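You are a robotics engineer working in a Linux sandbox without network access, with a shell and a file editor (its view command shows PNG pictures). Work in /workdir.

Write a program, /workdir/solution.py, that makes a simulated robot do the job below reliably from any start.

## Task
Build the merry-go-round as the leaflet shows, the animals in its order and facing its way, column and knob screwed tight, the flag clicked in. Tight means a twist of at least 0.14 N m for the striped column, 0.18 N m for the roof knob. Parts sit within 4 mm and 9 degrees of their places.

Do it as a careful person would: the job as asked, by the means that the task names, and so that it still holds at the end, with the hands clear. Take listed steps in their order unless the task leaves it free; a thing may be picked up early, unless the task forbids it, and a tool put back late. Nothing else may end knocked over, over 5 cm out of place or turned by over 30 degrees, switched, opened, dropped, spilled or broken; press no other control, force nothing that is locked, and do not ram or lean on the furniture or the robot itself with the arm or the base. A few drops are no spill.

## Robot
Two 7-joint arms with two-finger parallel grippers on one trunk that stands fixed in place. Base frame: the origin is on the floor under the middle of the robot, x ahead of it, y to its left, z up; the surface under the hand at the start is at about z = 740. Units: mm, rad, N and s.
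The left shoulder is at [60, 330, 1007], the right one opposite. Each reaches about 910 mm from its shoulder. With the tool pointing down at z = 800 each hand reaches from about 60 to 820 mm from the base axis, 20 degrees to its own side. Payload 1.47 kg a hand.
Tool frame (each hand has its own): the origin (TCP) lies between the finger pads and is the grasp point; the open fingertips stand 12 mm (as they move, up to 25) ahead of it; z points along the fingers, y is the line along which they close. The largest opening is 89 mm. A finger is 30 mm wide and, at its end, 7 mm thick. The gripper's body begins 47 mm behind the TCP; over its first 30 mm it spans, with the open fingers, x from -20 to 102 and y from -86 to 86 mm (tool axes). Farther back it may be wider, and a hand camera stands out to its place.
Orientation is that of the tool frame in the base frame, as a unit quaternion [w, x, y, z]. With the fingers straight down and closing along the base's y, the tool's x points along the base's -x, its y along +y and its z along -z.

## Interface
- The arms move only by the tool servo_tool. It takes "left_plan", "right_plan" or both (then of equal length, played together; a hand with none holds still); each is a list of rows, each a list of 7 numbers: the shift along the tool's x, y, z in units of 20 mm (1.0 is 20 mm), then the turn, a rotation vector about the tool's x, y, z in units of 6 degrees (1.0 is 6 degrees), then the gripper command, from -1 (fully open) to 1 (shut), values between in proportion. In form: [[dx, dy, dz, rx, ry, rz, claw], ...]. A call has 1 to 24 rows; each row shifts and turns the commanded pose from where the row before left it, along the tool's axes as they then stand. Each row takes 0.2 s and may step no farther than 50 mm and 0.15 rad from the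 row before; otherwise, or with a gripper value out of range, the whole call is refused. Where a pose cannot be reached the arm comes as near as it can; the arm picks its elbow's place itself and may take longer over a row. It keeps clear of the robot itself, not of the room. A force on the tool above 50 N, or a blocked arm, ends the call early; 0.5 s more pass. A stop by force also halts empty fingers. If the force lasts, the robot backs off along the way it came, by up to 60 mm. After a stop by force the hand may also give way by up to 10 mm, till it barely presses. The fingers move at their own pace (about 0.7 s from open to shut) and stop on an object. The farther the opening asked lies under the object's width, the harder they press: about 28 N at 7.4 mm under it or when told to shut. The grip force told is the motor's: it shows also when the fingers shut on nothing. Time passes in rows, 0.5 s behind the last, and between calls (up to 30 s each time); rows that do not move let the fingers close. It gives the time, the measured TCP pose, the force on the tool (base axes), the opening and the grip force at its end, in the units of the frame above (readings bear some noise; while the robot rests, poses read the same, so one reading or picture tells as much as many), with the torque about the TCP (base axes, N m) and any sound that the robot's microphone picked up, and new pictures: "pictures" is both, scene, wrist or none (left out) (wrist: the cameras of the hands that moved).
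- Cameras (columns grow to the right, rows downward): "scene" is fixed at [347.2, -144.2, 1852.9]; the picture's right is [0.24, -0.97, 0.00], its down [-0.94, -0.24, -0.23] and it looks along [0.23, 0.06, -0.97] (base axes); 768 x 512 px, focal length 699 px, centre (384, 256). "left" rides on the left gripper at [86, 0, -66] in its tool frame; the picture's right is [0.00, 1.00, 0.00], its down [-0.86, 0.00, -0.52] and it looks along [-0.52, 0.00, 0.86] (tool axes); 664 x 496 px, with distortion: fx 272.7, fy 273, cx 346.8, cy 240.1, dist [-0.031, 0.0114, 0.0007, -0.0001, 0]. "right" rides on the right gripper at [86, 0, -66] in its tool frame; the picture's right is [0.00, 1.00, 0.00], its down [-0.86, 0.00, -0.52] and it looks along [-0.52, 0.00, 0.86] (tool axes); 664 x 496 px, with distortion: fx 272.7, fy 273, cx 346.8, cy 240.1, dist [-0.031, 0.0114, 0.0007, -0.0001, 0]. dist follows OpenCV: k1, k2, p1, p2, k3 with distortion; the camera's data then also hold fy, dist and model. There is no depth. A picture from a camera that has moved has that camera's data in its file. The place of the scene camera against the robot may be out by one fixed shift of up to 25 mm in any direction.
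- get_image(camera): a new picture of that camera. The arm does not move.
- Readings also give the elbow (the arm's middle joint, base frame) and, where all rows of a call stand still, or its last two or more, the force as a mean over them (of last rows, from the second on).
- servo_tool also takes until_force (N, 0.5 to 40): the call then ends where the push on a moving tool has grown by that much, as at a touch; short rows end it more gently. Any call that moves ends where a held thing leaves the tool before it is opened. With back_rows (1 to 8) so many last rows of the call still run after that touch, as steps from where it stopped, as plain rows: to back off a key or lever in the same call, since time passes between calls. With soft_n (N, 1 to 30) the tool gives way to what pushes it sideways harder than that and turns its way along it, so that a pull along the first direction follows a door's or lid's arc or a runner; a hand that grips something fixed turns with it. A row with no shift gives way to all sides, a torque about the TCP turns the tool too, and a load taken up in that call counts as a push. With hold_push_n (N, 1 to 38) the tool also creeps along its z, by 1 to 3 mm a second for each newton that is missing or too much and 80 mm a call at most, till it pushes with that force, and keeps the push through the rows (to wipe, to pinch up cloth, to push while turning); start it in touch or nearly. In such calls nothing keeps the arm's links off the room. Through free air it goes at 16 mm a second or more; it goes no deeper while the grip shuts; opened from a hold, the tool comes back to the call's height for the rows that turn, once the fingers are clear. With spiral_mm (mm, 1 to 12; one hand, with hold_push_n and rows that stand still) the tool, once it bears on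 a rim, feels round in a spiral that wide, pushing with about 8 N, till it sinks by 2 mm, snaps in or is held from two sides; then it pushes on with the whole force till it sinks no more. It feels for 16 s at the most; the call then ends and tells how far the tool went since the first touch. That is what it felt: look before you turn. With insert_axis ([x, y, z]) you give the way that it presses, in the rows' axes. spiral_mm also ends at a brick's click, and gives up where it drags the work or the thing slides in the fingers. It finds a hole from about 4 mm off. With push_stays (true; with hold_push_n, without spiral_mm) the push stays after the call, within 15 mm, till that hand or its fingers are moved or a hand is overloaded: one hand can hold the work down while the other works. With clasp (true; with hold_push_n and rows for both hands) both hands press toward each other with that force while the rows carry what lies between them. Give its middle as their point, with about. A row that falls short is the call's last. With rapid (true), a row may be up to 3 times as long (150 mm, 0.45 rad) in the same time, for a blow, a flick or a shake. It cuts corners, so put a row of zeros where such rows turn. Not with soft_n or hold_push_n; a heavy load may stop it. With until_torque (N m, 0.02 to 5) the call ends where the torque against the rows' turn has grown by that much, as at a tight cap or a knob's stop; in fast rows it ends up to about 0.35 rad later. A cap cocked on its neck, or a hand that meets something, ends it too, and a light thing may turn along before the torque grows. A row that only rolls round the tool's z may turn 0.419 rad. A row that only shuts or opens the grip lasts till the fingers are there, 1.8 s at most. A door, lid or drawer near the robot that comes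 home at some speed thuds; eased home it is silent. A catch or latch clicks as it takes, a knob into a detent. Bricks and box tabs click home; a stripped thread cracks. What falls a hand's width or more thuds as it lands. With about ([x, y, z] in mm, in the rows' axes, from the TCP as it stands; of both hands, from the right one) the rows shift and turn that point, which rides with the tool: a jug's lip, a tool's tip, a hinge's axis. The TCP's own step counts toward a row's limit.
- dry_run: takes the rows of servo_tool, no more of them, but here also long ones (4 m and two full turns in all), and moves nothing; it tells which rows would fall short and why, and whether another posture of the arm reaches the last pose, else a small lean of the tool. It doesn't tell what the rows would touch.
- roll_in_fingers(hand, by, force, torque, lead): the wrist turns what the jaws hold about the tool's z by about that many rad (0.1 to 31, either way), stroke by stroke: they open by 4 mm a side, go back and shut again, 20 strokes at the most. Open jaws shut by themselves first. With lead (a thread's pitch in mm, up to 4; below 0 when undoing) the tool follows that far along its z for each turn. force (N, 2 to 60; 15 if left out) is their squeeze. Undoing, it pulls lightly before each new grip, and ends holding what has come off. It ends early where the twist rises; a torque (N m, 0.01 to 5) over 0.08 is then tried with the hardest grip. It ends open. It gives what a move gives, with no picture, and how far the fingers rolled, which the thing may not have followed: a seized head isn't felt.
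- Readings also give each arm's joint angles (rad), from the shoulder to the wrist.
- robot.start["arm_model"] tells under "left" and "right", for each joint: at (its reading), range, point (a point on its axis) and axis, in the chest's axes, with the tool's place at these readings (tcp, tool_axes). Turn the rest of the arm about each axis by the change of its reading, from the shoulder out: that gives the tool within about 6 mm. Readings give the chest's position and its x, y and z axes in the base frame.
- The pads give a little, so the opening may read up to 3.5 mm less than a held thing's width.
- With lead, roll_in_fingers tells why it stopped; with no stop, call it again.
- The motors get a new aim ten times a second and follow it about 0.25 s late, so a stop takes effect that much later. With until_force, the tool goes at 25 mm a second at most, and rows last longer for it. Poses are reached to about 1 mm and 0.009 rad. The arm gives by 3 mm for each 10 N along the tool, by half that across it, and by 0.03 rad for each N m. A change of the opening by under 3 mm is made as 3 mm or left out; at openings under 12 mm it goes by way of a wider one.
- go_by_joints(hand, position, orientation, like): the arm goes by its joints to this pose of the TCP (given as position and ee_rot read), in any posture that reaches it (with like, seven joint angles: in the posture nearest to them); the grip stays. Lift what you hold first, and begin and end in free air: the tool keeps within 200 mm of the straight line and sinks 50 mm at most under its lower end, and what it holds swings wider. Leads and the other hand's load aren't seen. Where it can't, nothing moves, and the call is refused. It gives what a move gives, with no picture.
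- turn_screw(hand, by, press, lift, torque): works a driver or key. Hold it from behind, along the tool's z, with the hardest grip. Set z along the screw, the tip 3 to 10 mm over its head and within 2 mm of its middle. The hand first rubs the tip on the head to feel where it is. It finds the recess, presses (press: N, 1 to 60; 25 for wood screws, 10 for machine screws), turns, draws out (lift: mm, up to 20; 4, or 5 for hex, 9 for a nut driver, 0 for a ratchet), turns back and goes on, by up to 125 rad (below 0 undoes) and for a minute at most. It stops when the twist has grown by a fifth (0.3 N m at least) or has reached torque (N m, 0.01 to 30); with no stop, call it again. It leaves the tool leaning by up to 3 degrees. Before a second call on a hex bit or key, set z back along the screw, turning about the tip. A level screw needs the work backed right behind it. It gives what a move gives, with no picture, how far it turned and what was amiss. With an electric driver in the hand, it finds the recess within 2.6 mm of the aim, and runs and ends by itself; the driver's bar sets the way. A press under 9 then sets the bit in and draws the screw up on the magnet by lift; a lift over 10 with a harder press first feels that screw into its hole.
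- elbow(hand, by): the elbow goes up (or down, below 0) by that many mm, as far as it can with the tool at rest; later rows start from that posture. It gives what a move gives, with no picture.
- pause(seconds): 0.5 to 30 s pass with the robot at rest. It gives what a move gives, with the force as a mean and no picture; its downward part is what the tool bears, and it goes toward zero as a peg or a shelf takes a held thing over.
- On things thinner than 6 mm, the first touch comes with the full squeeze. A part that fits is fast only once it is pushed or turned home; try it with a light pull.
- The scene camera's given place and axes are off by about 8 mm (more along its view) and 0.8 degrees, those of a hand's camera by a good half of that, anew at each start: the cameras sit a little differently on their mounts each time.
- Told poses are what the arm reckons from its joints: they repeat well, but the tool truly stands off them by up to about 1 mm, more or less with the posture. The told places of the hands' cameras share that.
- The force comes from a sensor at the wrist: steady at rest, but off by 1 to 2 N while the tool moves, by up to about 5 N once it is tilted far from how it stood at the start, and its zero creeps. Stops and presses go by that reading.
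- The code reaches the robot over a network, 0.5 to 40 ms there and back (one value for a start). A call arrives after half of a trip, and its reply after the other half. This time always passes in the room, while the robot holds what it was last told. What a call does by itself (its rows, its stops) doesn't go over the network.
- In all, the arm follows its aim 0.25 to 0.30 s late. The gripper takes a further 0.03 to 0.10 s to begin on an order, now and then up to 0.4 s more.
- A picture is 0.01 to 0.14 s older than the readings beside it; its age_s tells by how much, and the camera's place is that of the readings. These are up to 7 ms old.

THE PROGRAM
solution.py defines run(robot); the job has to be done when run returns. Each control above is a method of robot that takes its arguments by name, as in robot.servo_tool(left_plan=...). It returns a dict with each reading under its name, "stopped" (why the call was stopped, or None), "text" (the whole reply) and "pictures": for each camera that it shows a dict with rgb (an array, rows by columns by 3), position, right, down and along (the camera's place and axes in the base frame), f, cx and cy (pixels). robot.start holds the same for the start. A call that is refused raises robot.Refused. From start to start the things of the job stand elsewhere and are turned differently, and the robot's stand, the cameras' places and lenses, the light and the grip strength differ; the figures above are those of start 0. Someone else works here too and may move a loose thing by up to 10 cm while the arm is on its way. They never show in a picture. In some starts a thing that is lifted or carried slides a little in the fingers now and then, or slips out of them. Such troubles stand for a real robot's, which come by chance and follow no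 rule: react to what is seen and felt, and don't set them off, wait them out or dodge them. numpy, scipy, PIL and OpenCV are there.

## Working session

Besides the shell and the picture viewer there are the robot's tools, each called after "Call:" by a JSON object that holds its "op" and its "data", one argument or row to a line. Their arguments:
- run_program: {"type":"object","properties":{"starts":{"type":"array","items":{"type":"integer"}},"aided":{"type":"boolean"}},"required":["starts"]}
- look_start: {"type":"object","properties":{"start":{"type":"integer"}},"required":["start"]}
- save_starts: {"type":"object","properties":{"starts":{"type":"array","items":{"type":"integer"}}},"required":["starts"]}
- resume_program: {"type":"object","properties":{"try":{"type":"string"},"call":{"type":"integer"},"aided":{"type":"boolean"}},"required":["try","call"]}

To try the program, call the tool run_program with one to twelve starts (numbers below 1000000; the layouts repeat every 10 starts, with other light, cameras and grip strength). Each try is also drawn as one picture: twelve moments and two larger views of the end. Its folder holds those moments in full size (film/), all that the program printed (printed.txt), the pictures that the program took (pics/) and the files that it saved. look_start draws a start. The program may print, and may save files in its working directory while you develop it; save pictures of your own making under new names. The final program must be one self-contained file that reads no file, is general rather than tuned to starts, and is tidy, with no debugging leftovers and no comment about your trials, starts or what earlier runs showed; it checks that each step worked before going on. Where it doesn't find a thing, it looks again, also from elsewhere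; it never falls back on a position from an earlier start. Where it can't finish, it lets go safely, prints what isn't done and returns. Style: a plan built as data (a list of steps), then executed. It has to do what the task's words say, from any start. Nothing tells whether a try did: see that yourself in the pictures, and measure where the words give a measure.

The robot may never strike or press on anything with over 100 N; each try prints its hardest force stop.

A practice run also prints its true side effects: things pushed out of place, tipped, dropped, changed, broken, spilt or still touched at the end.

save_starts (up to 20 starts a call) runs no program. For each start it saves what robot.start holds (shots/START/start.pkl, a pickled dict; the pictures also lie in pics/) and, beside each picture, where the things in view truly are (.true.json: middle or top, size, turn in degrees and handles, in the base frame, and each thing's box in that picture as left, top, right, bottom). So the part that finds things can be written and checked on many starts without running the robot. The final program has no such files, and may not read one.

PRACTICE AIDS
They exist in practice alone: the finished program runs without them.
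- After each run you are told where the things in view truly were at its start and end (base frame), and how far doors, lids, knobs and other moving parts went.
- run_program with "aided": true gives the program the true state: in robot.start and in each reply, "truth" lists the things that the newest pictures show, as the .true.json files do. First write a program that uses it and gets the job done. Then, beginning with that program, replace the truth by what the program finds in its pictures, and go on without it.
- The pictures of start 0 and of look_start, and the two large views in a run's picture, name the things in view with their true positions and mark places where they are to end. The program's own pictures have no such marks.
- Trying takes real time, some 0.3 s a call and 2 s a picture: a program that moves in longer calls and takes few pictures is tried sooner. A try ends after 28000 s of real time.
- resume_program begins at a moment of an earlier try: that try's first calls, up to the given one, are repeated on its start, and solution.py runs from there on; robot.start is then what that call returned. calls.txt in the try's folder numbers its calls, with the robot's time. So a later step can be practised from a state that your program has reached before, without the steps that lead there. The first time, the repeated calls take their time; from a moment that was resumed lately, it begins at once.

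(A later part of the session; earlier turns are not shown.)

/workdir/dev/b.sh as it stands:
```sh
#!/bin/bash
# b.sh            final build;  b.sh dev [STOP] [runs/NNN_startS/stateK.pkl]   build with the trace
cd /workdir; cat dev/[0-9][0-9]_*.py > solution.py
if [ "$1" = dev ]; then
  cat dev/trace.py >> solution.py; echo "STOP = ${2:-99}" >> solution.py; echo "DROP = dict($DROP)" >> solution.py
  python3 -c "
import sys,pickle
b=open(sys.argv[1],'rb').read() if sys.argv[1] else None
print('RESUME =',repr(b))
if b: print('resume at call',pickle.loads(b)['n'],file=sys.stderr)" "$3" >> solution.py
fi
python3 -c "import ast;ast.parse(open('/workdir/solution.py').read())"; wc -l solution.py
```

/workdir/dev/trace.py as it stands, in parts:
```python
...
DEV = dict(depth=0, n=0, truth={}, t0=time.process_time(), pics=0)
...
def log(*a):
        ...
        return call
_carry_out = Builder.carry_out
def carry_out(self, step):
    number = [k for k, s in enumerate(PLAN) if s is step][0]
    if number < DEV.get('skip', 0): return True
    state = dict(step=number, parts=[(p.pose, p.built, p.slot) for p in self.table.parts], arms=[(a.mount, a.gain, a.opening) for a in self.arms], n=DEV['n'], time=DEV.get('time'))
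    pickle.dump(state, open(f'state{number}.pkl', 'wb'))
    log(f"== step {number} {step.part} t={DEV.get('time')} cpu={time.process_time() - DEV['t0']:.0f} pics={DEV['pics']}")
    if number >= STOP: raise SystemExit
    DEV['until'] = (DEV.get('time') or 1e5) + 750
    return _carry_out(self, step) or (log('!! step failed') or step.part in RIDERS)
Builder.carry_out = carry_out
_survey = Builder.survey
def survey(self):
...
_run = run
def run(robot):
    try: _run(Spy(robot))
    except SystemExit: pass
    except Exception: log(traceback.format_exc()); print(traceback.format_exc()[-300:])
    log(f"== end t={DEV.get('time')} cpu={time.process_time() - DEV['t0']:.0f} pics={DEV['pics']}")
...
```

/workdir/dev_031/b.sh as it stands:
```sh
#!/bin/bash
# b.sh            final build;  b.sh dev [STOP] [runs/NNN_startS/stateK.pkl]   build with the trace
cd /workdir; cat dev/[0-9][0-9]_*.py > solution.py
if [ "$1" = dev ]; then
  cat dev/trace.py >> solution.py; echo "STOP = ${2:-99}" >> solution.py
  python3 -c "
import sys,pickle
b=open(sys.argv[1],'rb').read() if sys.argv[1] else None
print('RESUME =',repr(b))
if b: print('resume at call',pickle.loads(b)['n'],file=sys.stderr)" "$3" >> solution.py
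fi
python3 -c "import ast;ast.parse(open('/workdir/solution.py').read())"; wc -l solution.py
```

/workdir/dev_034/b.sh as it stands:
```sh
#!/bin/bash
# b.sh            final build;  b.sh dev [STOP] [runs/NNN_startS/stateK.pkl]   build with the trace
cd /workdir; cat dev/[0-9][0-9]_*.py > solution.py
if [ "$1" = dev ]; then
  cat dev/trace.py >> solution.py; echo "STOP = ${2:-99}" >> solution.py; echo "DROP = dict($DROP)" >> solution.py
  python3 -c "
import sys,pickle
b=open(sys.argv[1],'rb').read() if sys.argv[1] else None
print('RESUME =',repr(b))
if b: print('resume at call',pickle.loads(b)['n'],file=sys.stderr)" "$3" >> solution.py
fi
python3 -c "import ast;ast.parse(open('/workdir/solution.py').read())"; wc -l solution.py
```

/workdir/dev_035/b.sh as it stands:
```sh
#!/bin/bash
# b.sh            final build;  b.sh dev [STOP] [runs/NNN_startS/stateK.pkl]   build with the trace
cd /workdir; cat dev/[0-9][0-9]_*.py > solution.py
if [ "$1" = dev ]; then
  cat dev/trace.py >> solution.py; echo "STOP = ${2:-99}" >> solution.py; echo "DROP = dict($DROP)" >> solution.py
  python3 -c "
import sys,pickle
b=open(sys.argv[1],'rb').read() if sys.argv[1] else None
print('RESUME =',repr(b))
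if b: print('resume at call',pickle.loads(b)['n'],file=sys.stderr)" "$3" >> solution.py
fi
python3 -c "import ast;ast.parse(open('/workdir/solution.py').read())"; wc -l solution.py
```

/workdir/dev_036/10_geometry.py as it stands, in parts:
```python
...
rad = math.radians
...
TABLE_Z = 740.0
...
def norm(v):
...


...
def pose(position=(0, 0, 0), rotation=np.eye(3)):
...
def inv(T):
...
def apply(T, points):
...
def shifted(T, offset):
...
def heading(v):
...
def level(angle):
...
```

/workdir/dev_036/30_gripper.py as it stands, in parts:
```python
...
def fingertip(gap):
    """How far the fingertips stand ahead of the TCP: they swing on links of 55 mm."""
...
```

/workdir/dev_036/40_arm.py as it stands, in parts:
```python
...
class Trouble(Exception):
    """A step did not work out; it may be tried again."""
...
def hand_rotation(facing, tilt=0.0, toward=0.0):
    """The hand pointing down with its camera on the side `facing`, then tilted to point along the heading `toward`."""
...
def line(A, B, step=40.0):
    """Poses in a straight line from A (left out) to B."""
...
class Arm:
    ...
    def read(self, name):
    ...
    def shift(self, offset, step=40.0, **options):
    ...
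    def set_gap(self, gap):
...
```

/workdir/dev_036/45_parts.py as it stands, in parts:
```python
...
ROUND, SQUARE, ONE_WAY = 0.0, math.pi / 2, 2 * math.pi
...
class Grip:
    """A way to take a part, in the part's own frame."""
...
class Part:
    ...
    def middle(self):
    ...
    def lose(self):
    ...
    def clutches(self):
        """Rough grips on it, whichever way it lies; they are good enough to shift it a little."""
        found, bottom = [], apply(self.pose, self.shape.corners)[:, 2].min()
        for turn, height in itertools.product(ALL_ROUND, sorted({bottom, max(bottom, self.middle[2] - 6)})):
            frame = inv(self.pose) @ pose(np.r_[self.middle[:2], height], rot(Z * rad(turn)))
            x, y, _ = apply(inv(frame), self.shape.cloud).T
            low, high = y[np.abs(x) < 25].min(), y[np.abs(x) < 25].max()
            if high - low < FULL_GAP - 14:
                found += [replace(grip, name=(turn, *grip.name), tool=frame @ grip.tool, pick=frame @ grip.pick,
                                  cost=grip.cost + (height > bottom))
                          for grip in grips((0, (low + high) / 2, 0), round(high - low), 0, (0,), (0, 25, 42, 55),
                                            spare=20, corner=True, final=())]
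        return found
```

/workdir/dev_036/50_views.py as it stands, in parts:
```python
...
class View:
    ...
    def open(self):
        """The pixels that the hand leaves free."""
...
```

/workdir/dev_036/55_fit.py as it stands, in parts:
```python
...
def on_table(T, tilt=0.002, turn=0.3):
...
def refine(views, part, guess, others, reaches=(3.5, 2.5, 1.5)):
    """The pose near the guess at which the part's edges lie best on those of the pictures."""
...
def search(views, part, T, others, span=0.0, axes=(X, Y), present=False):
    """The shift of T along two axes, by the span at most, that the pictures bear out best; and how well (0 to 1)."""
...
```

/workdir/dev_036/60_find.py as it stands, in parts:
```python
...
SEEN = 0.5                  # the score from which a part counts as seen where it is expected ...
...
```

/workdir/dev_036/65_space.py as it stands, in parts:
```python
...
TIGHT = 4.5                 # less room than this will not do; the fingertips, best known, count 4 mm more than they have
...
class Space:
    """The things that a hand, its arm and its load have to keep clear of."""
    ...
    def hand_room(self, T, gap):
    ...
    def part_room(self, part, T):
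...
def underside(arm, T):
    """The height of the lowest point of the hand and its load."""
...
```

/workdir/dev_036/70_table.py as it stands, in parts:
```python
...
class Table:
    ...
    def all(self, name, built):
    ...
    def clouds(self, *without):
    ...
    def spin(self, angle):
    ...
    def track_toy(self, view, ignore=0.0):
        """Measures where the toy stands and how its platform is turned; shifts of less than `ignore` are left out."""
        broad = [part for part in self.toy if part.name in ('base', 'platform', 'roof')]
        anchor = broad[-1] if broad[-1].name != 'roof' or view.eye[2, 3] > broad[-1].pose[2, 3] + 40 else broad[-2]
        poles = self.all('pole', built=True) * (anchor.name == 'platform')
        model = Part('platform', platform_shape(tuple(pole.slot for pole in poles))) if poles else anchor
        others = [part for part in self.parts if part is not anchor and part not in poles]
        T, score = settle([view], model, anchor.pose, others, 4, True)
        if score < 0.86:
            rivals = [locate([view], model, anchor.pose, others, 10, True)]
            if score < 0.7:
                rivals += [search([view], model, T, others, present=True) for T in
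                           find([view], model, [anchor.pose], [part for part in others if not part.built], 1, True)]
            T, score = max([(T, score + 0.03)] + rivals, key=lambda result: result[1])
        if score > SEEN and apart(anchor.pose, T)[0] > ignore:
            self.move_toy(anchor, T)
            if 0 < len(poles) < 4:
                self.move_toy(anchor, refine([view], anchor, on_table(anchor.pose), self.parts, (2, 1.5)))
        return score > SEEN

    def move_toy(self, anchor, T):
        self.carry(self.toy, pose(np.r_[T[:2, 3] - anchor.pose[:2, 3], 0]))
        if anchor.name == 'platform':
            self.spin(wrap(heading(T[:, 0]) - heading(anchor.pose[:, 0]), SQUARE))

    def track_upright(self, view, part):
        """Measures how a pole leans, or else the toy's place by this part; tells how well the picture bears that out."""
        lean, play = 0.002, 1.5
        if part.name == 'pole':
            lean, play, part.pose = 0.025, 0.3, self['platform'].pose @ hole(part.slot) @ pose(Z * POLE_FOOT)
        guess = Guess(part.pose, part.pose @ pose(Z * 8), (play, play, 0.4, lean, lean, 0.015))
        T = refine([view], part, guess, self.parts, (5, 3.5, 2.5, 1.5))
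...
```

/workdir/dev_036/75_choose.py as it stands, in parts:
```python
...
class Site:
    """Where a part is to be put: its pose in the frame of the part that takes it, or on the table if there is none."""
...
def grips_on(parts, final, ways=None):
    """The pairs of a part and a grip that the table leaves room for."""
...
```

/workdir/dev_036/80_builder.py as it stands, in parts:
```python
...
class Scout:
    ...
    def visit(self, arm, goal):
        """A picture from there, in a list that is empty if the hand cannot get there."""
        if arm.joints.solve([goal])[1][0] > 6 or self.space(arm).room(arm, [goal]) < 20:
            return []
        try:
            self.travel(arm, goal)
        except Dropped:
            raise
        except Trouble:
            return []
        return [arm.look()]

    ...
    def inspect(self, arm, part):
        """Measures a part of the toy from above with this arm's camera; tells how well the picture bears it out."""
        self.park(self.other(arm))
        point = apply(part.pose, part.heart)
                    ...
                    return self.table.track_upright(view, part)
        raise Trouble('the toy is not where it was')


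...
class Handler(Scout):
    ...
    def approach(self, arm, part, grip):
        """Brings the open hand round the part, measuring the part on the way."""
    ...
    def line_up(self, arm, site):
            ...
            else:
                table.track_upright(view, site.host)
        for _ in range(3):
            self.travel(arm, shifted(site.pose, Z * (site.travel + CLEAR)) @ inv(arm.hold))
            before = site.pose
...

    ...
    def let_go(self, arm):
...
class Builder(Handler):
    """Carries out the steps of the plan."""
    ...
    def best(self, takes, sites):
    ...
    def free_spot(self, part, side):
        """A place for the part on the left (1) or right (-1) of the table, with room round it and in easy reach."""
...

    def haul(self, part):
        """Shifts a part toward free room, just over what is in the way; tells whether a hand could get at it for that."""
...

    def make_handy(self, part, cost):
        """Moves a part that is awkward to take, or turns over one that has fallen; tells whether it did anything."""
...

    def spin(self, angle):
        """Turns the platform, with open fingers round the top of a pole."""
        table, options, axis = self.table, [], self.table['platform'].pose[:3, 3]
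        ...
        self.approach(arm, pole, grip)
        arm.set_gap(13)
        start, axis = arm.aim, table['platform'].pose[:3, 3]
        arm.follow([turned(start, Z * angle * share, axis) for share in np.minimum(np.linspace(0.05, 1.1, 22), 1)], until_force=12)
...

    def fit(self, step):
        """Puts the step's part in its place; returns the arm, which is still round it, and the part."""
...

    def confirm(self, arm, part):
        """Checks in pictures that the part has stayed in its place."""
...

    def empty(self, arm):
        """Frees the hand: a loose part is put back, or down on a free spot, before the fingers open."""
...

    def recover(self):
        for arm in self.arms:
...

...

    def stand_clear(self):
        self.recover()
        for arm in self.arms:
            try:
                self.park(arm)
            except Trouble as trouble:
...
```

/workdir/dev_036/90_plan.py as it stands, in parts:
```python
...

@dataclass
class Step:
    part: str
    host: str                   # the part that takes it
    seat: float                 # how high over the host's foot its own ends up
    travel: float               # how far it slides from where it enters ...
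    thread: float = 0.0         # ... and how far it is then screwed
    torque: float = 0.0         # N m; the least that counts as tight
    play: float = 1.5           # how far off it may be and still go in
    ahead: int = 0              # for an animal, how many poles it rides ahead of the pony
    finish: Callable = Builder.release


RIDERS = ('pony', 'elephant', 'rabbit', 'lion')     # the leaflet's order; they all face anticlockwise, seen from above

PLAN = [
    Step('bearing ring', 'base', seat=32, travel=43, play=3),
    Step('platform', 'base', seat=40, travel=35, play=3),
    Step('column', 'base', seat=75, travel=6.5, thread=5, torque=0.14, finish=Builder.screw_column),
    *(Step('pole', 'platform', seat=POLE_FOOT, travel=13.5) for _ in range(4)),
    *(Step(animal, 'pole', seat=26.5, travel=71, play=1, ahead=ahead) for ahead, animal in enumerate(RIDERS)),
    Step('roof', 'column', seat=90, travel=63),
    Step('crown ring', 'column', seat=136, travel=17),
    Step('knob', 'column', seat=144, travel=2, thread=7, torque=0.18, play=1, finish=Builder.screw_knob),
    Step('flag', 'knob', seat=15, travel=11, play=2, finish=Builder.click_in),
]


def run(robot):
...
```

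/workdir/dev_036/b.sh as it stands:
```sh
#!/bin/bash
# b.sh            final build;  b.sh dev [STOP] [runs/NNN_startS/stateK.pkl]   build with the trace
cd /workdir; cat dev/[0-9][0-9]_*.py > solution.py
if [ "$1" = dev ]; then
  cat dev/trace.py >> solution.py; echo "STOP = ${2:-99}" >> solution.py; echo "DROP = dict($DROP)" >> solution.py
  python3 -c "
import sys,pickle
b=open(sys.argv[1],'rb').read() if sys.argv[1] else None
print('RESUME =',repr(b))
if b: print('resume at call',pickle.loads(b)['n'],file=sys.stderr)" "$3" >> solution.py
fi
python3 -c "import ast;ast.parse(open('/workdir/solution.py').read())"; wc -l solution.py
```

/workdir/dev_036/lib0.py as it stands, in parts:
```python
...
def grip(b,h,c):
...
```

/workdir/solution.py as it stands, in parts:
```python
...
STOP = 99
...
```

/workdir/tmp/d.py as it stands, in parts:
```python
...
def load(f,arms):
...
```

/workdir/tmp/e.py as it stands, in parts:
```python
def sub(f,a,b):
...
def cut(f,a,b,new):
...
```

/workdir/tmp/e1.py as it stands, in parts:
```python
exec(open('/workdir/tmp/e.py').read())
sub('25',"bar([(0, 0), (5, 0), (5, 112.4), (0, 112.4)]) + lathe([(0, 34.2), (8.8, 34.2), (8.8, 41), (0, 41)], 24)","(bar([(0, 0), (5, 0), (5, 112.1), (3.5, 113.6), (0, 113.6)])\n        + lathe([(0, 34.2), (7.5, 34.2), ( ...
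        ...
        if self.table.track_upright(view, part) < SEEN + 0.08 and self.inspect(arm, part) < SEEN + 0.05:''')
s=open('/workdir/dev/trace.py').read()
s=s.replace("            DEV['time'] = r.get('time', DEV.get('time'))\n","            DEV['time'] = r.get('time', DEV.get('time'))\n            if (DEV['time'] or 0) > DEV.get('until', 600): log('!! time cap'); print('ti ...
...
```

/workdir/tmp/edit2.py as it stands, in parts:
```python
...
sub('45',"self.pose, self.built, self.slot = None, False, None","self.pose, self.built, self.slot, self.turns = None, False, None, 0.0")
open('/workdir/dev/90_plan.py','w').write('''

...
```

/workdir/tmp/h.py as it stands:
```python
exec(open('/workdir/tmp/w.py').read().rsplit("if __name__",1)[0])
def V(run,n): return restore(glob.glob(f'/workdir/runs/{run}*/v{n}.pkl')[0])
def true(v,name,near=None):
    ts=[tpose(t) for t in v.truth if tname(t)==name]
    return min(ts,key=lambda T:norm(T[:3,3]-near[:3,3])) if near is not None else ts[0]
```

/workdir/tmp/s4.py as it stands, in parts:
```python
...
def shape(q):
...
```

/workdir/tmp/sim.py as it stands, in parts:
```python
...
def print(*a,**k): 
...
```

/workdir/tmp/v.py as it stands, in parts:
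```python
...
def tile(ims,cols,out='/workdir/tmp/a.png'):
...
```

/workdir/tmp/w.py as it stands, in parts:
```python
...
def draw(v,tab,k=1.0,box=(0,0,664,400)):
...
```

View /workdir/tmp/b.png

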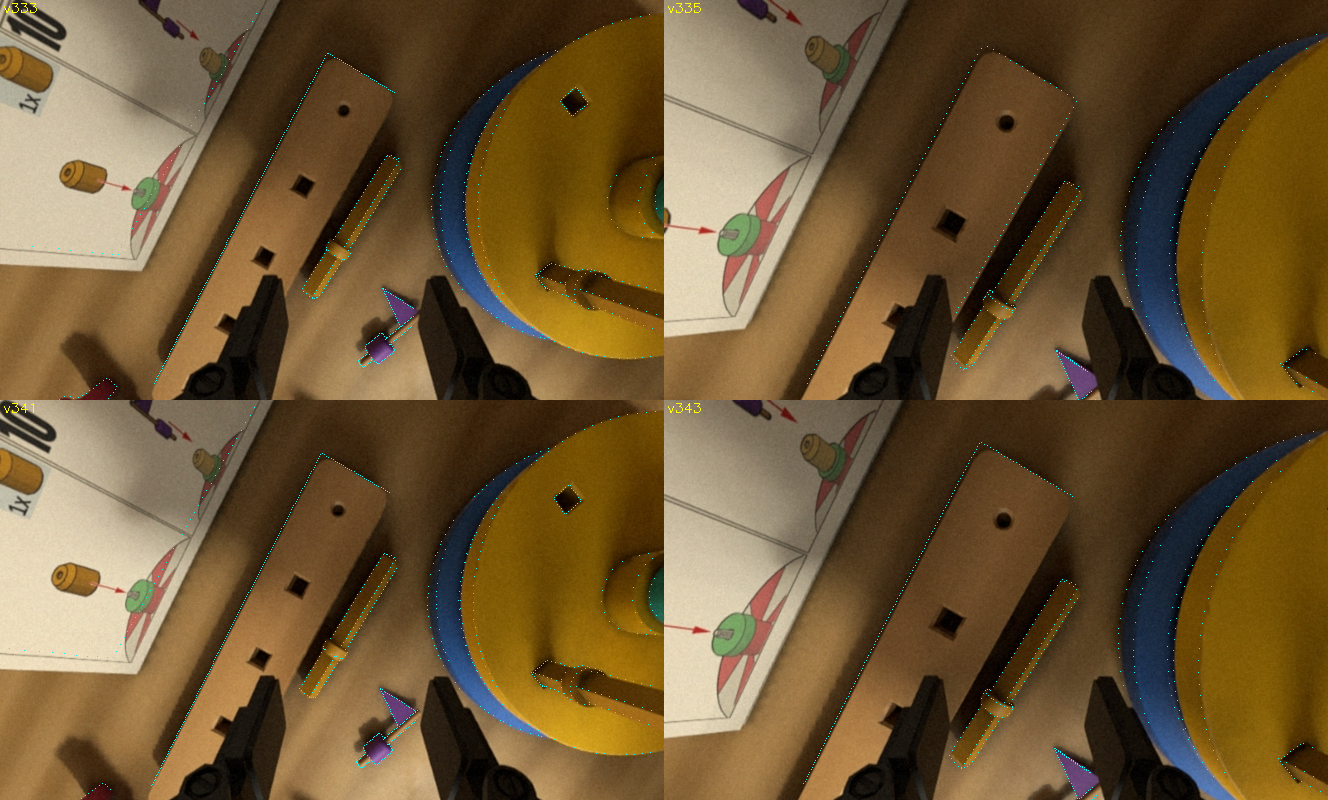

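```bash
cd /workdir && cat > tmp/w2.py <<'E'
exec(open('/workdir/tmp/h.py').read())
ims=[]
for a in sys.argv[1:]:
    r,n=a.split(':'); v,tab=V(r,n); ims.append(draw(v,tab))
tile(ims,2)
E
ls runs/036_start65/v2[34]*.pkl; awk '/practice drop lion/{f=1} f' runs/036_start68/log.txt | grep -v -E ' elbow ' | cut -c1-190 | head -36;  python3 tmp/w2.py 036_start65:245 036_start61:196 036_start61:186 036_start63:812 036_start63:803 036_start68:856
```

```text
runs/036_start65/v232.pkl
runs/036_start65/v236.pkl
runs/036_start65/v240.pkl
runs/036_start65/v245.pkl
runs/036_start65/v249.pkl
 532  ?? practice drop lion [737.2 302.4 865.4]
 535  travel failed L [734 308 883]z[ 2 -4 -9]x[ 0 -9  4] [672  -7 908]z[-2 -5 -8]x[-3 -7  6] [-0.1  0.7  0.   1.4  0.5  1.  -1.9] the lion slipped out of the fingers
 535  !! Dropped the lion slipped out of the fingers
 535 recover
 535 seek lion
 535  look_round [737.3 302.5 740. ] 300
 548  discover [3] -> None ([], [('lion off [-0.6 -1.1 -0.7] yaw 1 tilt 102/101.3', array([800., 340., 763.]))])
 548  look_round [800.4 339.9 763.3] 213.18
 563  discover [3] -> None ([('lion', [([801.0, 341.0, 764.0], 102)])], [])
 588  discover [5] -> None ([], [('lion off [  3.8  15.1 -14.1] yaw -10 tilt 102/90.0', array([805., 356., 750.]))])
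 588  look_round [804.8 356.1 749.9] 213.18
 607  discover [3] -> None ([('lion', [([801.0, 341.0, 764.0], 102)])], [])
 625  discover [5] -> None ([], [('lion off [-0.6 -1.4 -0.3] yaw 0 tilt 102/101.7', array([800., 340., 764.]))])
 625  look_round [800.4 339.6 763.7] 213.18
 638  discover [3] -> None ([('lion', [([801.0, 341.0, 764.0], 102)])], [])
 658  discover [4] -> None ([], [('lion off [  6.6  15.8 -14.2] yaw -27 tilt 102/90.0', array([808., 357., 750.]))])
 658  look_round [807.6 356.8 749.8] 213.18
 677  discover [3] -> None ([('lion', [([801.0, 341.0, 764.0], 102)])], [])
 693  discover [4] -> None ([], [('lion off [ 0.  -1.3 -1.1] yaw 0 tilt 102/101.9', array([801., 340., 763.]))])
 693  look_round [801.  339.7 762.9] 213.18
 707  discover [3] -> None ([], [('lion off [-0.5 -1.4 -0.8] yaw 1 tilt 102/101.6', array([800., 340., 763.]))])
 707 arrange [0] lion -> inf None None None spin 0 
 707 make_handy lion inf
 707  relay lion [  0   0 740]z[ 0  0 10]x[10  0  0] inf
 707  relay lion [785 316 768]z[ 6  8 -2]x[-7  6  3] inf [  0   0 740]z[ 0  0 10]x[10  0  0]
 707  relay lion [  0   0 750]z[  0 -10   0]x[10  0  0] inf [  0   0 740]z[ 0  0 10]x[10  0  0]
 707  relay lion [  0   0 750]z[ 0 10  0]x[10  0  0] inf [  0   0 740]z[ 0  0 10]x[10  0  0]
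 707  relay lion [  0   0 765]z[-10   0   2]x[ 2  0 10] inf [  0   0 740]z[ 0  0 10]x[10  0  0]
 707  relay lion [  0   0 764]z[10  0  3]x[  3   0 -10] inf [  0   0 740]z[ 0  0 10]x[10  0  0]
 707  relay lion [  0   0 794]z[ -1   0 -10]x[-10   0   1] inf [  0   0 740]z[ 0  0 10]x[10  0  0]
 707  haul lion
 710   relocate v710 lion -> True lion off [-0.3 -1.1 -0.8] yaw 0 tilt 102/101.6
 712   relocate v712 lion -> True lion off [-0.9 -1.  -1. ] yaw 1 tilt 102/101.6
 713   servo l [798.7 344.6 779.7] F [ 0.6 -0.6  1.5] gap 84.8 stopped in row 7 (left hand): touch
 713   !! Trouble the left hand was stopped on its way
 713 recover
```

View /workdir/tmp/a.png

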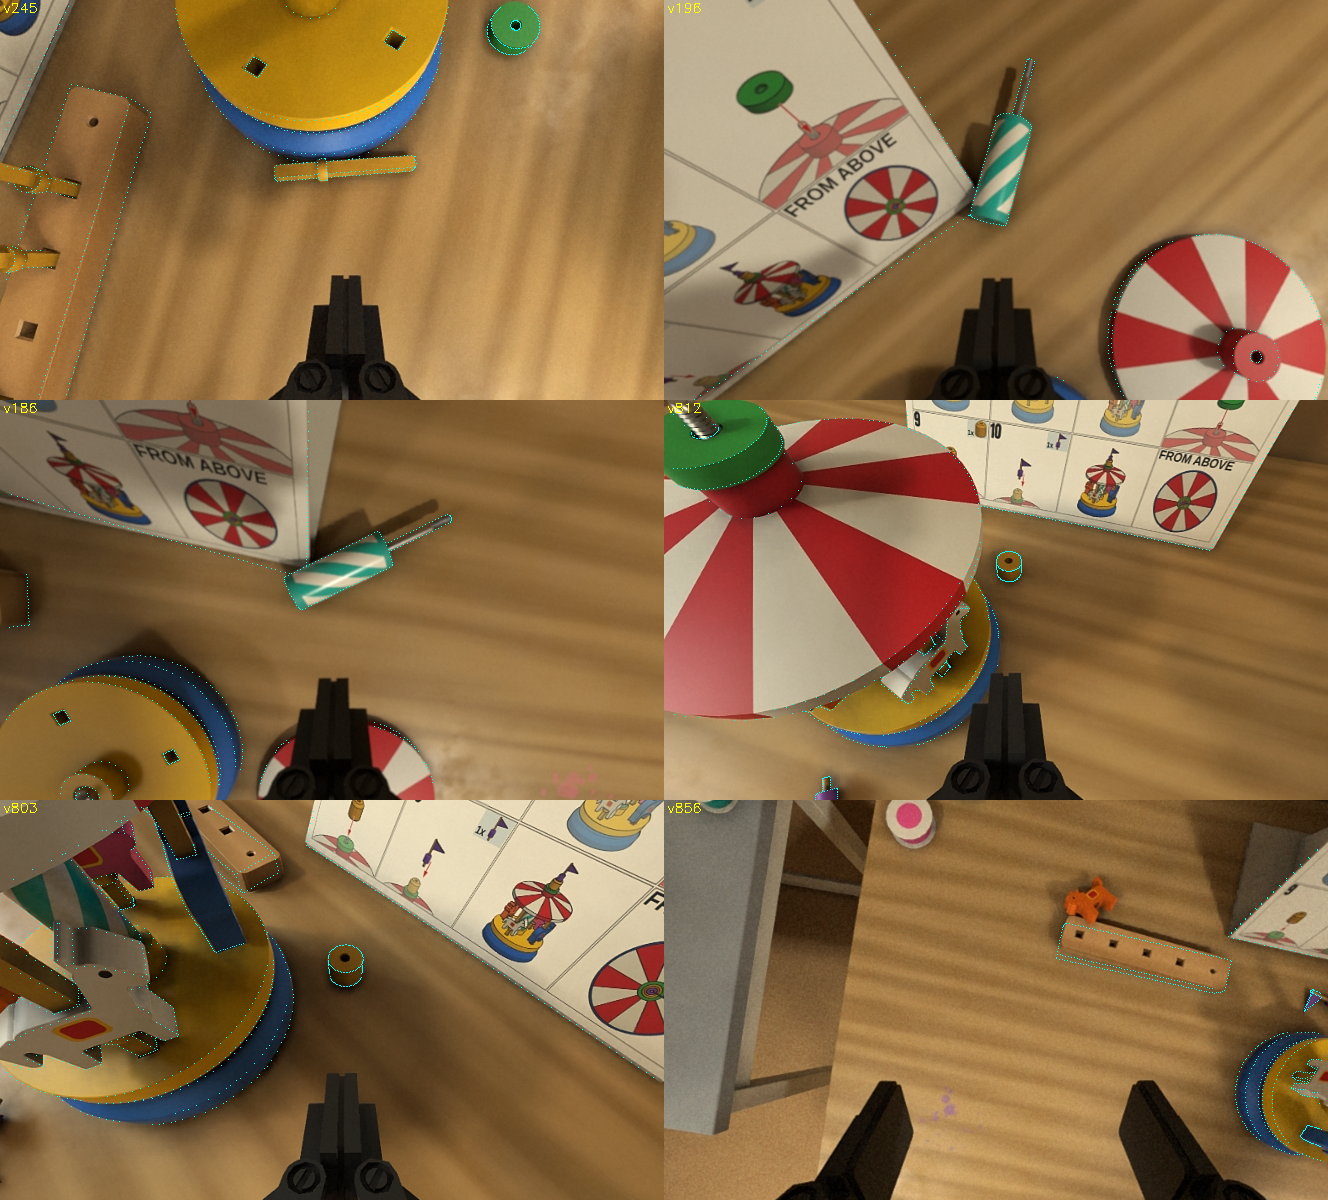

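```bash
cd /workdir && cat tmp/d.py | head -40; cat > tmp/q1.py <<'E'
exec(open('/workdir/tmp/h.py').read())
import time
rows=[]
for run in sys.argv[1:]:
    d=glob.glob(f'/workdir/runs/{run}*')[0]
    for l in open(d+'/log.txt'):
        m=re.search(r'track_toy v(\d+) -> True platform',l)
        if not m: continue
        v,tab=V(run,m[1]); riders=[p for p in tab.riders if p.slot is not None]
        if not riders or tab['roof'].built or len(riders)==4: continue
        tab.track_toy(v); t=time.time(); w=[]
        for _ in range(4):
            s=[search([v],p,p.pose,tab.parts,2,present=True)[1] for p in riders]
            w.append(sum(x-0.45 for x in s if x)); tab.spin(SQUARE)
        rows.append((round(w[0]-max(w[1:]),2),run,m[1],len(riders),np.round(w,2),round(time.time()-t,2)))
rows.sort(key=lambda r:r[0])
for r in rows[:25]: print(*r)
print(len(rows),np.percentile([r[0] for r in rows],[10,25,50,75]))
E
OMP_NUM_THREADS=1 python3 tmp/q1.py 036_start62 036_start64 036_start66 036_start67 036_start69
```

```text
# dev harness for offline vision work
import pickle,glob,sys,time,os,types
for f in sorted(glob.glob('/workdir/dev/[0-9][0-9]_*.py')):
    if int(os.path.basename(f)[:2])<=int(os.environ.get('UPTO',69)): exec(compile(open(f).read(),f,'exec'))
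class FakeArm:
    def __init__(s,side): s.side=side; s.mount=np.eye(4); s.gain=None; s.load=None
def load(f,arms):
    p=pickle.load(open(f,'rb')); a=arms[p['side']]; a.tool,a.gap=p['tool'],p['gap']; v=View(a,p); v.name=os.path.basename(f)[:-4]; v.truth=p.get('truth'); return v
NAMES={'merry-go-round base':'base','round platform':'platform','square pole':'pole','striped roof':'roof','striped column':'column','roof knob':'knob','peg flag':'flag'}
def tname(t): return NAMES.get(t['name'],t['name'].replace('wooden ',''))
def tpose(t):
    n=tname(t); y=rad(t['yaw']); R=rot(Z*y); sh=SHAPES[n]
    if n=='column' and t['tilt']>45: R=np.c_[-Z,np.cross(level(y),-Z),level(y)]
    if n=='flag' and t['tilt']>45: a=level(y-math.pi/2); x=unit(level(y)-0.21*Z); R=np.c_[x,np.cross(a,x),a]
    return pose(np.array(t['centre'])-R@sh.middle,R)
def overlay(v,items,size=None,box=None,k=2):
    im=np.clip(v.rgb[...,::-1],0,255).astype(np.uint8); E=[Edges(v,p,T,[]) for p,T in items]; uv=np.vstack([e.pixels for e in E]+[np.zeros((0,2))])
    if size and len(uv):
        lo,hi=uv.min(0),uv.max(0); c=(lo+hi)/2; k=size/((hi-lo).max()+16); A=np.array([[k,0,size/2-k*c[0]],[0,k,size/2-k*c[1]]]); out=(size,size)
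    elif size: return np.zeros((size,size,3),np.uint8)
    else: A=np.array([[k,0,0],[0,k,0.]]); out=(int(664*k),int(340*k))
    im=cv2.warpAffine(im,A,out,flags=cv2.INTER_CUBIC)
    for u in (uv*k+A[:,2]).round().astype(int): cv2.circle(im,tuple(u.tolist()),1 if size else 0,(255,255,0),-1)
    cv2.putText(im,v.name,(3,12),0,0.4,(0,255,255)); return im
def tile(ims,cols,out='/workdir/tmp/a.png'):
    H=max(i.shape[0] for i in ims);W=max(i.shape[1] for i in ims)
    ims=[cv2.copyMakeBorder(i,0,H-i.shape[0],0,W-i.shape[1],0) for i in ims]
    while len(ims)%cols: ims.append(np.zeros_like(ims[0]))
    cv2.imwrite(out,np.vstack([np.hstack(ims[i:i+cols]) for i in range(0,len(ims),cols)]))
np.set_printoptions(suppress=True,linewidth=170)
-0.46 036_start67 293 3 [0.26 0.72 0.21 0.28] 0.04
-0.43 036_start67 310 3 [ 0.01  0.44  0.16 -0.09] 0.04
-0.18 036_start67 724 5 [0.15 0.01 0.09 0.33] 0.06
-0.17 036_start67 731 5 [ 0.11 -0.03  0.01  0.28] 0.06
-0.01 036_start62 281 2 [ 0.35 -0.26  0.36 -0.27] 0.02
-0.01 036_start64 328 2 [ 0.34 -0.16  0.35 -0.16] 0.02
0 036_start62 255 1 [ 0.   -0.27 -0.16  0.  ] 0.01
0 036_start64 296 1 [ 0.   -0.27 -0.14  0.  ] 0.01
-0.0 036_start64 311 2 [ 0.29 -0.55  0.3  -0.57] 0.02
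0 036_start66 313 1 [ 0.   -0.25 -0.21  0.  ] 0.01
0.01 036_start62 266 2 [ 0.23 -0.57  0.22 -0.61] 0.03
0.01 036_start66 344 2 [ 0.4  -0.27  0.39 -0.26] 0.02
0.03 036_start66 328 2 [ 0.29 -0.61  0.26 -0.6 ] 0.02
0.04 036_start67 722 5 [0.25 0.   0.11 0.21] 0.06
0.09 036_start69 368 3 [0.71 0.22 0.62 0.2 ] 0.04
0.1 036_start67 807 6 [ 0.18  0.07 -0.29 -0.43] 0.08
0.12 036_start67 267 2 [ 0.32 -0.3  -0.4   0.2 ] 0.02
0.15 036_start64 354 3 [0.59 0.24 0.44 0.13] 0.03
0.16 036_start66 376 3 [ 0.25  0.08  0.09 -0.17] 0.03
0.16 036_start69 266 1 [ 0.16 -0.21  0.   -0.2 ] 0.01
0.19 036_start69 312 2 [ 0.42 -0.29 -0.48  0.23] 0.02
0.21 036_start69 342 3 [ 0.58  0.37 -0.    0.09] 0.04
0.22 036_start67 814 6 [ 0.2  -0.02 -0.55 -0.31] 0.08
0.22 036_start69 282 1 [ 0.22  0.   -0.17 -0.13] 0.01
0.23 036_start64 339 3 [0.91 0.59 0.68 0.62] 0.04
99 [0.008 0.23  0.49  1.18 ]
```

```bash
cd /workdir && grep -E '!! Moved' runs/03*_*/log.txt | cut -c6-120; grep -h -A3 -E ' lookout v[0-9]+ .* -> \[' runs/03[4-6]_*/log.txt | grep track_upright | awk '{print $4, $6}' | sort -k1,1 -k2,2n | awk '{a[$1]=a[$1]" "$2; n[$1]++} END{for(k in a) print k, n[k], substr(a[k],1,60)}'; grep -h -A2 -E ' confirm ' runs/03[5-6]_*/log.txt | grep track_upright | awk '{print $4, ($6=="->"?$7:$6)}' | sort -k1,1 -k2,2n | awk '{a[$1]=a[$1]" "$2; n[$1]++} END{for(k in a) print "confirm", k, n[k], substr(a[k],1,60)}'
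```

```text
030_start3/log.txt: 387  !! Moved the pole has been moved
030_start4/log.txt: 751   !! Moved the pony has been moved
030_start7/log.txt: 374  !! Moved the pole has been moved
030_start7/log.txt: 455  !! Moved the pole has been moved
030_start7/log.txt: 532  !! Moved the pole has been moved
030_start7/log.txt: 608  !! Moved the pole has been moved
030_start7/log.txt: 685  !! Moved the pole has been moved
030_start7/log.txt: 762  !! Moved the pole has been moved
030_start7/log.txt: 838  !! Moved the pole has been moved
030_start7/log.txt: 914  !! Moved the pole has been moved
030_start7/log.txt: 990  !! Moved the pole has been moved
030_start7/log.txt:1067  !! Moved the pole has been moved
030_start7/log.txt:1144  !! Moved the pole has been moved
030_start7/log.txt:1221  !! Moved the pole has been moved
030_start7/log.txt:1297  !! Moved the pole has been moved
030_start7/log.txt:1373  !! Moved the pole has been moved
030_start7/log.txt:1449  !! Moved the pole has been moved
030_start7/log.txt:1525  !! Moved the pole has been moved
030_start7/log.txt:1582  !! Moved the pole has been moved
030_start7/log.txt:1638  !! Moved the pole has been moved
030_start7/log.txt:1695  !! Moved the pole has been moved
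030_start7/log.txt:1752  !! Moved the pole has been moved
030_start7/log.txt:1809  !! Moved the pole has been moved
030_start7/log.txt:1866  !! Moved the pole has been moved
030_start9/log.txt:  79  !! Moved the bearing ring has been moved
030_start9/log.txt: 176  !! Moved the pole has been moved
030_start9/log.txt: 223  !! Moved the pole has been moved
030_start9/log.txt: 228  !! Moved the pole has been moved
030_start9/log.txt: 379  !! Moved the pole has been moved
030_start9/log.txt: 382  !! Moved the pole has been moved
030_start9/log.txt: 387  !! Moved the pole has been moved
031_start5/log.txt: 134  !! Moved the column has been moved
031_start6/log.txt:  77  !! Moved the bearing ring has been moved
034_start32/log.txt:  93  !! Moved the bearing ring has been moved
034_start36/log.txt: 498  !! Moved the roof has been moved
034_start47/log.txt: 551  !! Moved there is no room beside the pole
034_start47/log.txt: 595  !! Moved the elephant has been moved
034_start47/log.txt: 603  !! Moved the elephant has been moved
035_start54/log.txt: 661  !! Moved the knob has been moved
036_start63/log.txt:  93  !! Moved the bearing ring has been moved
036_start64/log.txt: 642  !! Moved the knob has been moved
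036_start66/log.txt: 647  !! Moved the lion has been moved
036_start66/log.txt: 712    !! Moved the lion has been moved
column 19  0.83 0.83 0.84 0.84 0.84 0.85 0.85 0.85 0.87 0.87 0.88 0.88
pole 30  0.65 0.67 0.68 0.68 0.71 0.72 0.72 0.72 0.73 0.73 0.73 0.73
base 16  0.00 0.68 0.78 0.79 0.79 0.81 0.81 0.82 0.82 0.82 0.82 0.83
platform 50  0.73 0.79 0.82 0.83 0.83 0.84 0.84 0.84 0.84 0.85 0.85 0.85
knob 3  0.77 0.82 0.82
confirm crown 7  0.82 0.83 0.87 0.88 0.89 0.91 0.96
confirm column 22  0.69 0.69 0.70 0.70 0.70 0.72 0.72 0.74 0.77 0.78 0.79 0.81
confirm pole 42  0.62 0.64 0.65 0.65 0.66 0.68 0.68 0.69 0.69 0.70 0.70 0.70
confirm flag 8  0.50 0.52 0.53 0.71 0.73 0.81 0.84 0.84
confirm rabbit 8  0.79 0.83 0.83 0.85 0.86 0.86 0.86 0.88
confirm elephant 8  0.60 0.63 0.74 0.74 0.78 0.81 0.82 0.84
confirm platform 12  0.84 0.84 0.85 0.86 0.87 0.87 0.88 0.88 0.89 0.90 0.91 0.91
confirm bearing 12  0.79 0.81 0.81 0.82 0.83 0.84 0.86 0.88 0.88 0.89 0.90 0.92
confirm knob 5  0.69 0.76 0.76 0.77 0.83
confirm roof 7  0.82 0.83 0.85 0.87 0.88 0.88 0.88
confirm pony 9  0.51 0.63 0.66 0.74 0.77 0.78 0.89 0.89 0.93
confirm lion 7  0.75 0.78 0.80 0.81 0.83 0.84 0.85
```

```bash
cd /workdir && cat tmp/e.py && cat > tmp/p1.py <<'E'
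exec(open('/workdir/tmp/e.py').read())
sub('45','''                                            spare=20, corner=True, final=())]
        return found
''','''                                            spare=20, corner=True, final=())]
        return found

    def presses(self):
        """Poses of the shut fingertips just over it, leaning any way; pressed down, they can drag it along the table."""
        found, cloud = [], apply(self.pose, self.shape.cloud)
        leans = [(0, 0), (25, 0), (25, 180), (45, 0), (62, 0), (25, 90), (25, -90), (45, 45), (45, -45)]
        for share, facing, (tilt, side) in itertools.product((0, 0.2, -0.2), range(0, 360, 30), leans):
            spot = apply(self.pose, self.heart + Z * share * max(self.extents[2] - 30, 0))[:2]
            top = (cloud[:, 2] - 5 * np.maximum(np.linalg.norm(cloud[:, :2] - spot, axis=1) - 8, 0)).max()
            R = hand_rotation(rad(facing), rad(tilt), rad(facing + side))
            tip = np.r_[np.sign(R[2, :2].round(3)) * (-14, -6), fingertip(0)]
            T = inv(self.pose) @ pose(np.r_[spot, top + 7] - R @ tip, R)
            found.append(Grip((share, facing, tilt, side), T, T, self.heart, 0, 0, 0, 2 + tilt / 60 + 5 * abs(share), False))
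        return found
''')
cut('80','    def haul(self, part):','    def make_handy(','''    def escapes(self, part, space, rise):
        """Straight ways out to free room for a part that is raised by so much, the most promising first."""
        spot, raised = self.free_spot(part, np.sign(part.middle[1])), shifted(part.pose, Z * rise)
        floor = apply(part.pose, part.shape.corners)[:, 2].min() - TABLE_Z
        rolls = not rise and part.kind.period == ROUND and abs(part.pose[2, 2]) < 0.5
        angles = [angle for angle in range(0, 360, 18) if not rolls or angle % 180 in (0, 18, 162)]
        ways = [length * level(heading(part.pose[:, 2]) + rad(angle)) for length in (50, 100, 150, 200) for angle in angles]
        need = max(3 * (rise > 0), min(10, space.part_room(part, raised) - 2))
        ways = [way for way in ways if space.part_room(part, shifted(part.pose, way - Z * floor)) > 12
                and norm(part.middle[:2] + way[:2] - spot) < norm(part.middle[:2] - spot) + 40]
        for way in sorted(ways, key=lambda way: norm(part.middle[:2] + way[:2] - spot)):
            if min(space.part_room(part, T) for T in [raised, *line(raised, shifted(raised, way), 10)]) > need:
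                yield way

    def haul(self, part):
        """Shifts a part toward free room: held just over what is in the way, or else dragged under the fingertips.

        Tells whether a hand could get at it for that.
        """
        space, options = Space(self.table.clouds(part)), []
        for rise in (8, 36, 75, 0):
            takes = grips_on([part], False, part.clutches() if rise else part.presses())
            for rank, way in enumerate(itertools.islice(self.escapes(part, space, rise), 8)):
                poses = line(shifted(part.pose, Z * rise), shifted(part.pose, Z * rise + way), 10)
                choice = self.best(takes, [Site(None, poses[-1])])
                if choice.arm and min(space.hand_room(T @ choice.grip.pick, choice.grip.width) for T in poses) > TIGHT:
                    options.append((choice.cost + rise / 40 + rank / 4, choice, rise, way))
                    break
        if not options:
            return False
        _, choice, rise, way = min(options, key=lambda option: option[0])
        arm = choice.arm
        self.failures.append((arm, choice.grip.name))
        self.approach(arm, part, choice.grip)
        if rise:
            arm.set_gap(0)
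            ready = arm.shift(Z * rise, 4, until_force=10)
        else:
            ready = not arm.shift(-Z * 12, 0.8, until_force=3) and arm.shift(-Z * 2.5)
        if ready:
            arm.shift(way, 6, until_force=12)
        if rise:
            arm.shift(-Z * (underside(arm, arm.aim) - TABLE_Z - 2), 3, until_force=4)
        else:
            arm.shift(Z * 8, 2)
        self.let_go(arm)
        part.pose = choice.site.pose
        part.lose()
        return True

''')
sub('80','''        arm.set_gap(13)
''','''        arm.set_gap(0 if grip.name[1] % 180 else 13)
''')
sub('80','''"""Turns the platform, with open fingers round the top of a pole."""''','''"""Turns the platform by the top of a pole; if a pad can push it along, the fingers need not shut."""''')
sub('70','''                self.move_toy(anchor, refine([view], anchor, on_table(anchor.pose), self.parts, (2, 1.5)))
        return score > SEEN
''','''                self.move_toy(anchor, refine([view], anchor, on_table(anchor.pose), self.parts, (2, 1.5)))
        if score > SEEN and poles:
            self.track_riders(view)
        return score > SEEN

    def track_riders(self, view):
        """The platform looks the same after a quarter turn: only what stands on it tells which way round it is."""
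        riders, weights = [part for part in self.riders if part.slot is not None], [0.2, 0, 0, 0]
        for quarter in range(4):
            scores = [search([view], part, part.pose, self.parts, 2, present=True)[1] for part in riders]
            weights[quarter] += sum(score - 0.45 for score in scores if score)
            self.spin(SQUARE)
        self.spin(SQUARE * np.argmax(weights) * (len(riders) != 4))
''')
sub('80','''            else:
                table.track_upright(view, site.host)
        for _ in range(3):''','''            elif 0 < table.track_upright(view, site.host) < SEEN - 0.15 and site.host.name == 'pole':
                self.confirm(arm, site.host)
        for _ in range(3):''')
s=open('/workdir/dev/80_builder.py').read()
a=s.index('    def confirm(self'); b=s.index('    def empty(self'); body=s[a:b]; s=s[:a]+s[b:]
k="        raise Trouble('the toy is not where it was')\n"; s=s.replace(k,k+'\n'+body.rstrip('\n')+'\n')
open('/workdir/dev/80_builder.py','w').write(s)
sub('80','''            except Trouble:
                if last:
                    raise''','''            except Trouble:
                if last or not site.host.built:
                    raise''')
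cut('80','    def carry_out(self','    def stand_clear(','''    def attempt(self, job):
        """Has one more try at what is left of a job."""
        job.tries += 1
        if not job.placed:
            (job.arm, job.part), job.fast, job.checked = self.fit(job.step), False, False
        if not job.fast:
            job.arm, job.fast = job.step.finish(self, job.arm, job.part, job.step), True
        self.confirm(job.arm, job.part)
        job.checked = True
        self.failures.clear()

''')
s=open('/workdir/dev/90_plan.py').read()
s=s[:s.index('def run(')]+'''@dataclass
class Job:
    """How far a step has got. If its part comes off again, it has to be done anew."""
    step: Step
    tries: int = 0
    arm: Arm = None
    part: Part = None
    fast: bool = False
    checked: bool = False

    @property
    def placed(self):
        return self.part is not None and self.part.built

    @property
    def done(self):
        return self.placed and self.checked


def run(robot):
    builder, jobs = Builder(robot), [Job(step) for step in PLAN]
    surveyed = any(builder.safely(builder.survey) for _ in range(2))
    while (to_do := [job for job in jobs if not job.done]) and surveyed and to_do[0].tries < TRIES:
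        if not builder.safely(builder.attempt, to_do[0]):
            builder.recover()
    builder.stand_clear()
    print('not done: ' + ', '.join(job.step.part for job in to_do) if to_do else 'the merry-go-round is built')
'''
s=s.replace("RIDERS = (","TRIES = 7                                           # at each step\nRIDERS = (")
open('/workdir/dev/90_plan.py','w').write(s)
cut('80','    def recover(self):','    def attempt(','''    @staticmethod
    def safely(action, *arguments):
        """Tells whether the action went through. Whatever ends it is told, and must not keep the hands from being freed."""
        try:
            action(*arguments)
        except Exception as trouble:
            print(f'{type(trouble).__name__}: {trouble}')
            return False
        return True

    def recover(self):
        for arm in self.arms:
            self.safely(self.empty, arm)

''')
s=open('/workdir/dev/80_builder.py').read()
s=s[:s.index('    def stand_clear(')]+'''    def stand_clear(self):
        self.recover()
        for arm in self.arms:
            self.safely(self.park, arm)
'''
open('/workdir/dev/80_builder.py','w').write(s)
s=open('/workdir/dev/trace.py').read()
a=s.index('_carry_out = '); b=s.index('_survey = ')
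s=s[:a]+'''_attempt = Builder.attempt
def attempt(self, job):
    step = job.step; number = [k for k, s in enumerate(PLAN) if s is step][0]
    if number < DEV.get('skip', 0) and not job.tries:
        job.part, job.fast, job.checked, job.tries, job.arm = self.table.all(step.part, built=True)[max(0, number - 3) * (step.part == 'pole')], True, True, 1, self.arms[0]
        return
    if not job.tries:
        state = dict(step=number, parts=[(p.pose, p.built, p.slot) for p in self.table.parts], arms=[(a.mount, a.gain, a.opening) for a in self.arms], n=DEV['n'], time=DEV.get('time'))
        pickle.dump(state, open(f'state{number}.pkl', 'wb'))
        log(f"== step {number} {step.part} t={DEV.get('time')} cpu={time.process_time() - DEV['t0']:.0f} pics={DEV['pics']}")
        if number >= STOP: raise SystemExit
        DEV['until'] = (DEV.get('time') or 1e5) + 1100
    try: _attempt(self, job)
    except Trouble: raise
    except Exception: log('!! Error', traceback.format_exc()); raise
Builder.attempt = attempt
'''+s[b:]
open('/workdir/dev/trace.py','w').write(s)
E
python3 tmp/p1.py; python3 --version; cat > tmp/g1.py <<'E'
# which haul would be chosen in a saved state
import os; os.environ['UPTO']='99'
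exec(open('/workdir/tmp/d.py').read())
start=pickle.load(open('/workdir/shots/0/start.pkl','rb'))
class R: pass
def B(run,n):
    r=R(); r.start=start; b=Builder(r); p=pickle.load(open(glob.glob(f'/workdir/runs/{run}*/v{n}.pkl')[0],'rb'))
    for part,q in zip(b.table.parts,p['parts']): part.pose,part.built,part.slot=q[1:]
    return b
if __name__=='__main__':
  for run,n,name in (('036_start60',333,'pole'),('036_start65',327,'pole'),('036_start61',196,'column'),('036_start63',812,'knob'),('036_start68',710,'lion')):
    b=B(run,n); part=b.table.all(name,False)[0]; t=time.time()
    def ap(arm,part,grip):
        f=sys._getframe(1).f_locals; print([(round(o[0],1),o[1].arm.side,o[1].grip.name,o[2],o[3].round()) for o in f['options']]); raise Trouble
    b.approach=ap
    print(run,part.middle.round(),end=' ')
    try: print(b.haul(part))
    except Trouble: pass
    print(round(time.time()-t,1),'s')
E
OMP_NUM_THREADS=1 python3 tmp/g1.py
```

```text
def sub(f,a,b):
    import glob
    p=glob.glob('/workdir/dev/'+f+'*')[0]; s=open(p).read(); assert s.count(a)>=1,(f,a); open(p,'w').write(s.replace(a,b))
def cut(f,a,b,new):
    import glob
    p=glob.glob('/workdir/dev/'+f+'*')[0]; s=open(p).read(); i=s.index(a); j=s.index(b,i+1) if b else len(s); open(p,'w').write(s[:i]+new+s[j:])
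Python 3.13.15
036_start60 [681.  56. 749.] [(np.float64(4.6), 'left', (300, 46, 0, 25, 0, 0), 36, array([-157.,  124.,    0.])), (np.float64(5.5), 'left', (300, 46, 0, 25, 0, 0), 75, array([-157.,  124.,    0.])), (np.float64(2.7), 'left', (0, 300, 0, 0), 0, array([-27.,  96.,   0.]))]
2.2 s
036_start65 [544.  70. 748.] [(np.float64(3.5), 'right', (0, 30, 25, -90), 0, array([-142.,   48.,    0.]))]
11.4 s
036_start61 [ 816. -230.  756.] [(np.float64(3.0), 'right', (0, 300, 25, 90), 0, array([-78.,  63.,   0.]))]
2.2 s
036_start63 [ 714. -144.  753.] [(np.float64(3.0), 'right', (80, 29, 0, 25, 0, 0), 8, array([-118., -161.,    0.])), (np.float64(5.6), 'right', (80, 29, 0, 42, 0, 0), 36, array([-122.,  -88.,    0.])), (np.float64(4.4), 'right', (80, 29, 0, 25, 0, 0), 75, array([-162., -117.,    0.])), (np.float64(3.0), 'right', (0, 0, 25, 90), 0, array([-162., -117.,    0.]))]
2.8 s
036_start68 [800. 340. 763.] [(np.float64(3.3), 'left', (340, 69, 0, 25, 0, 0), 8, array([ 31., -95.,   0.])), (np.float64(3.4), 'left', (300, 71, 0, 25, 0, 0), 36, array([-162., -118.,    0.])), (np.float64(4.3), 'left', (300, 71, 0, 25, 0, 0), 75, array([-162., -118.,    0.])), (np.float64(3.3), 'left', (0, 30, 25, 0), 0, array([-162., -118.,    0.]))]
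1.0 s
```

```bash
cd /workdir && cat > tmp/st.py <<'E'
# st.py RUN VIEW STEP : a state to resume from, right after that picture -> tmp/state.pkl
import sys,glob,pickle
d=glob.glob(f'/workdir/runs/{sys.argv[1]}*')[0]; s=pickle.load(open(f'{d}/state{sys.argv[3]}.pkl','rb')); v=pickle.load(open(f'{d}/v{sys.argv[2]}.pkl','rb'))
s['parts']=[q[1:] for q in v['parts']]; s['n']=int(sys.argv[2]); k=v['side']=='left'; s['arms'][k]=(*s['arms'][k][:2],v['gap']); s['arms'][1-k]=(*s['arms'][1-k][:2],88.9)
pickle.dump(s,open('/workdir/tmp/state.pkl','wb'))
E
tail -12 runs/036_start63/log.txt | cut -c1-150; python3 tmp/st.py 036_start61 196 2; dev/b.sh dev 3 tmp/state.pkl
```

```text
 812 make_handy knob inf
 812  relay knob [  0   0 740]z[ 0  0 10]x[10  0  0] inf
 812  relay knob [ 849 -235  782]z[-5 -2 -8]x[-8 -3  6] inf [  0   0 740]z[ 0  0 10]x[10  0  0]
 812  relay knob [  0   0 755]z[-10   0   0]x[ 0  0 10] inf [  0   0 740]z[ 0  0 10]x[10  0  0]
 812  relay knob [  0   0 765]z[  0   0 -10]x[-10   0   0] inf [  0   0 740]z[ 0  0 10]x[10  0  0]
 812  haul knob
 812 recover
 812 !! step failed
 812 recover
 816 elbow r 142 [-1.2 -0.6  0.2  2.4  1.   1.8 -2. ]
 817 elbow r 144 [-1.2 -0.6  0.2  2.4  1.   1.8 -2. ]
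 818 == end t=1457.9 cpu=188 pics=160
2312 solution.pyresume at call 196
```

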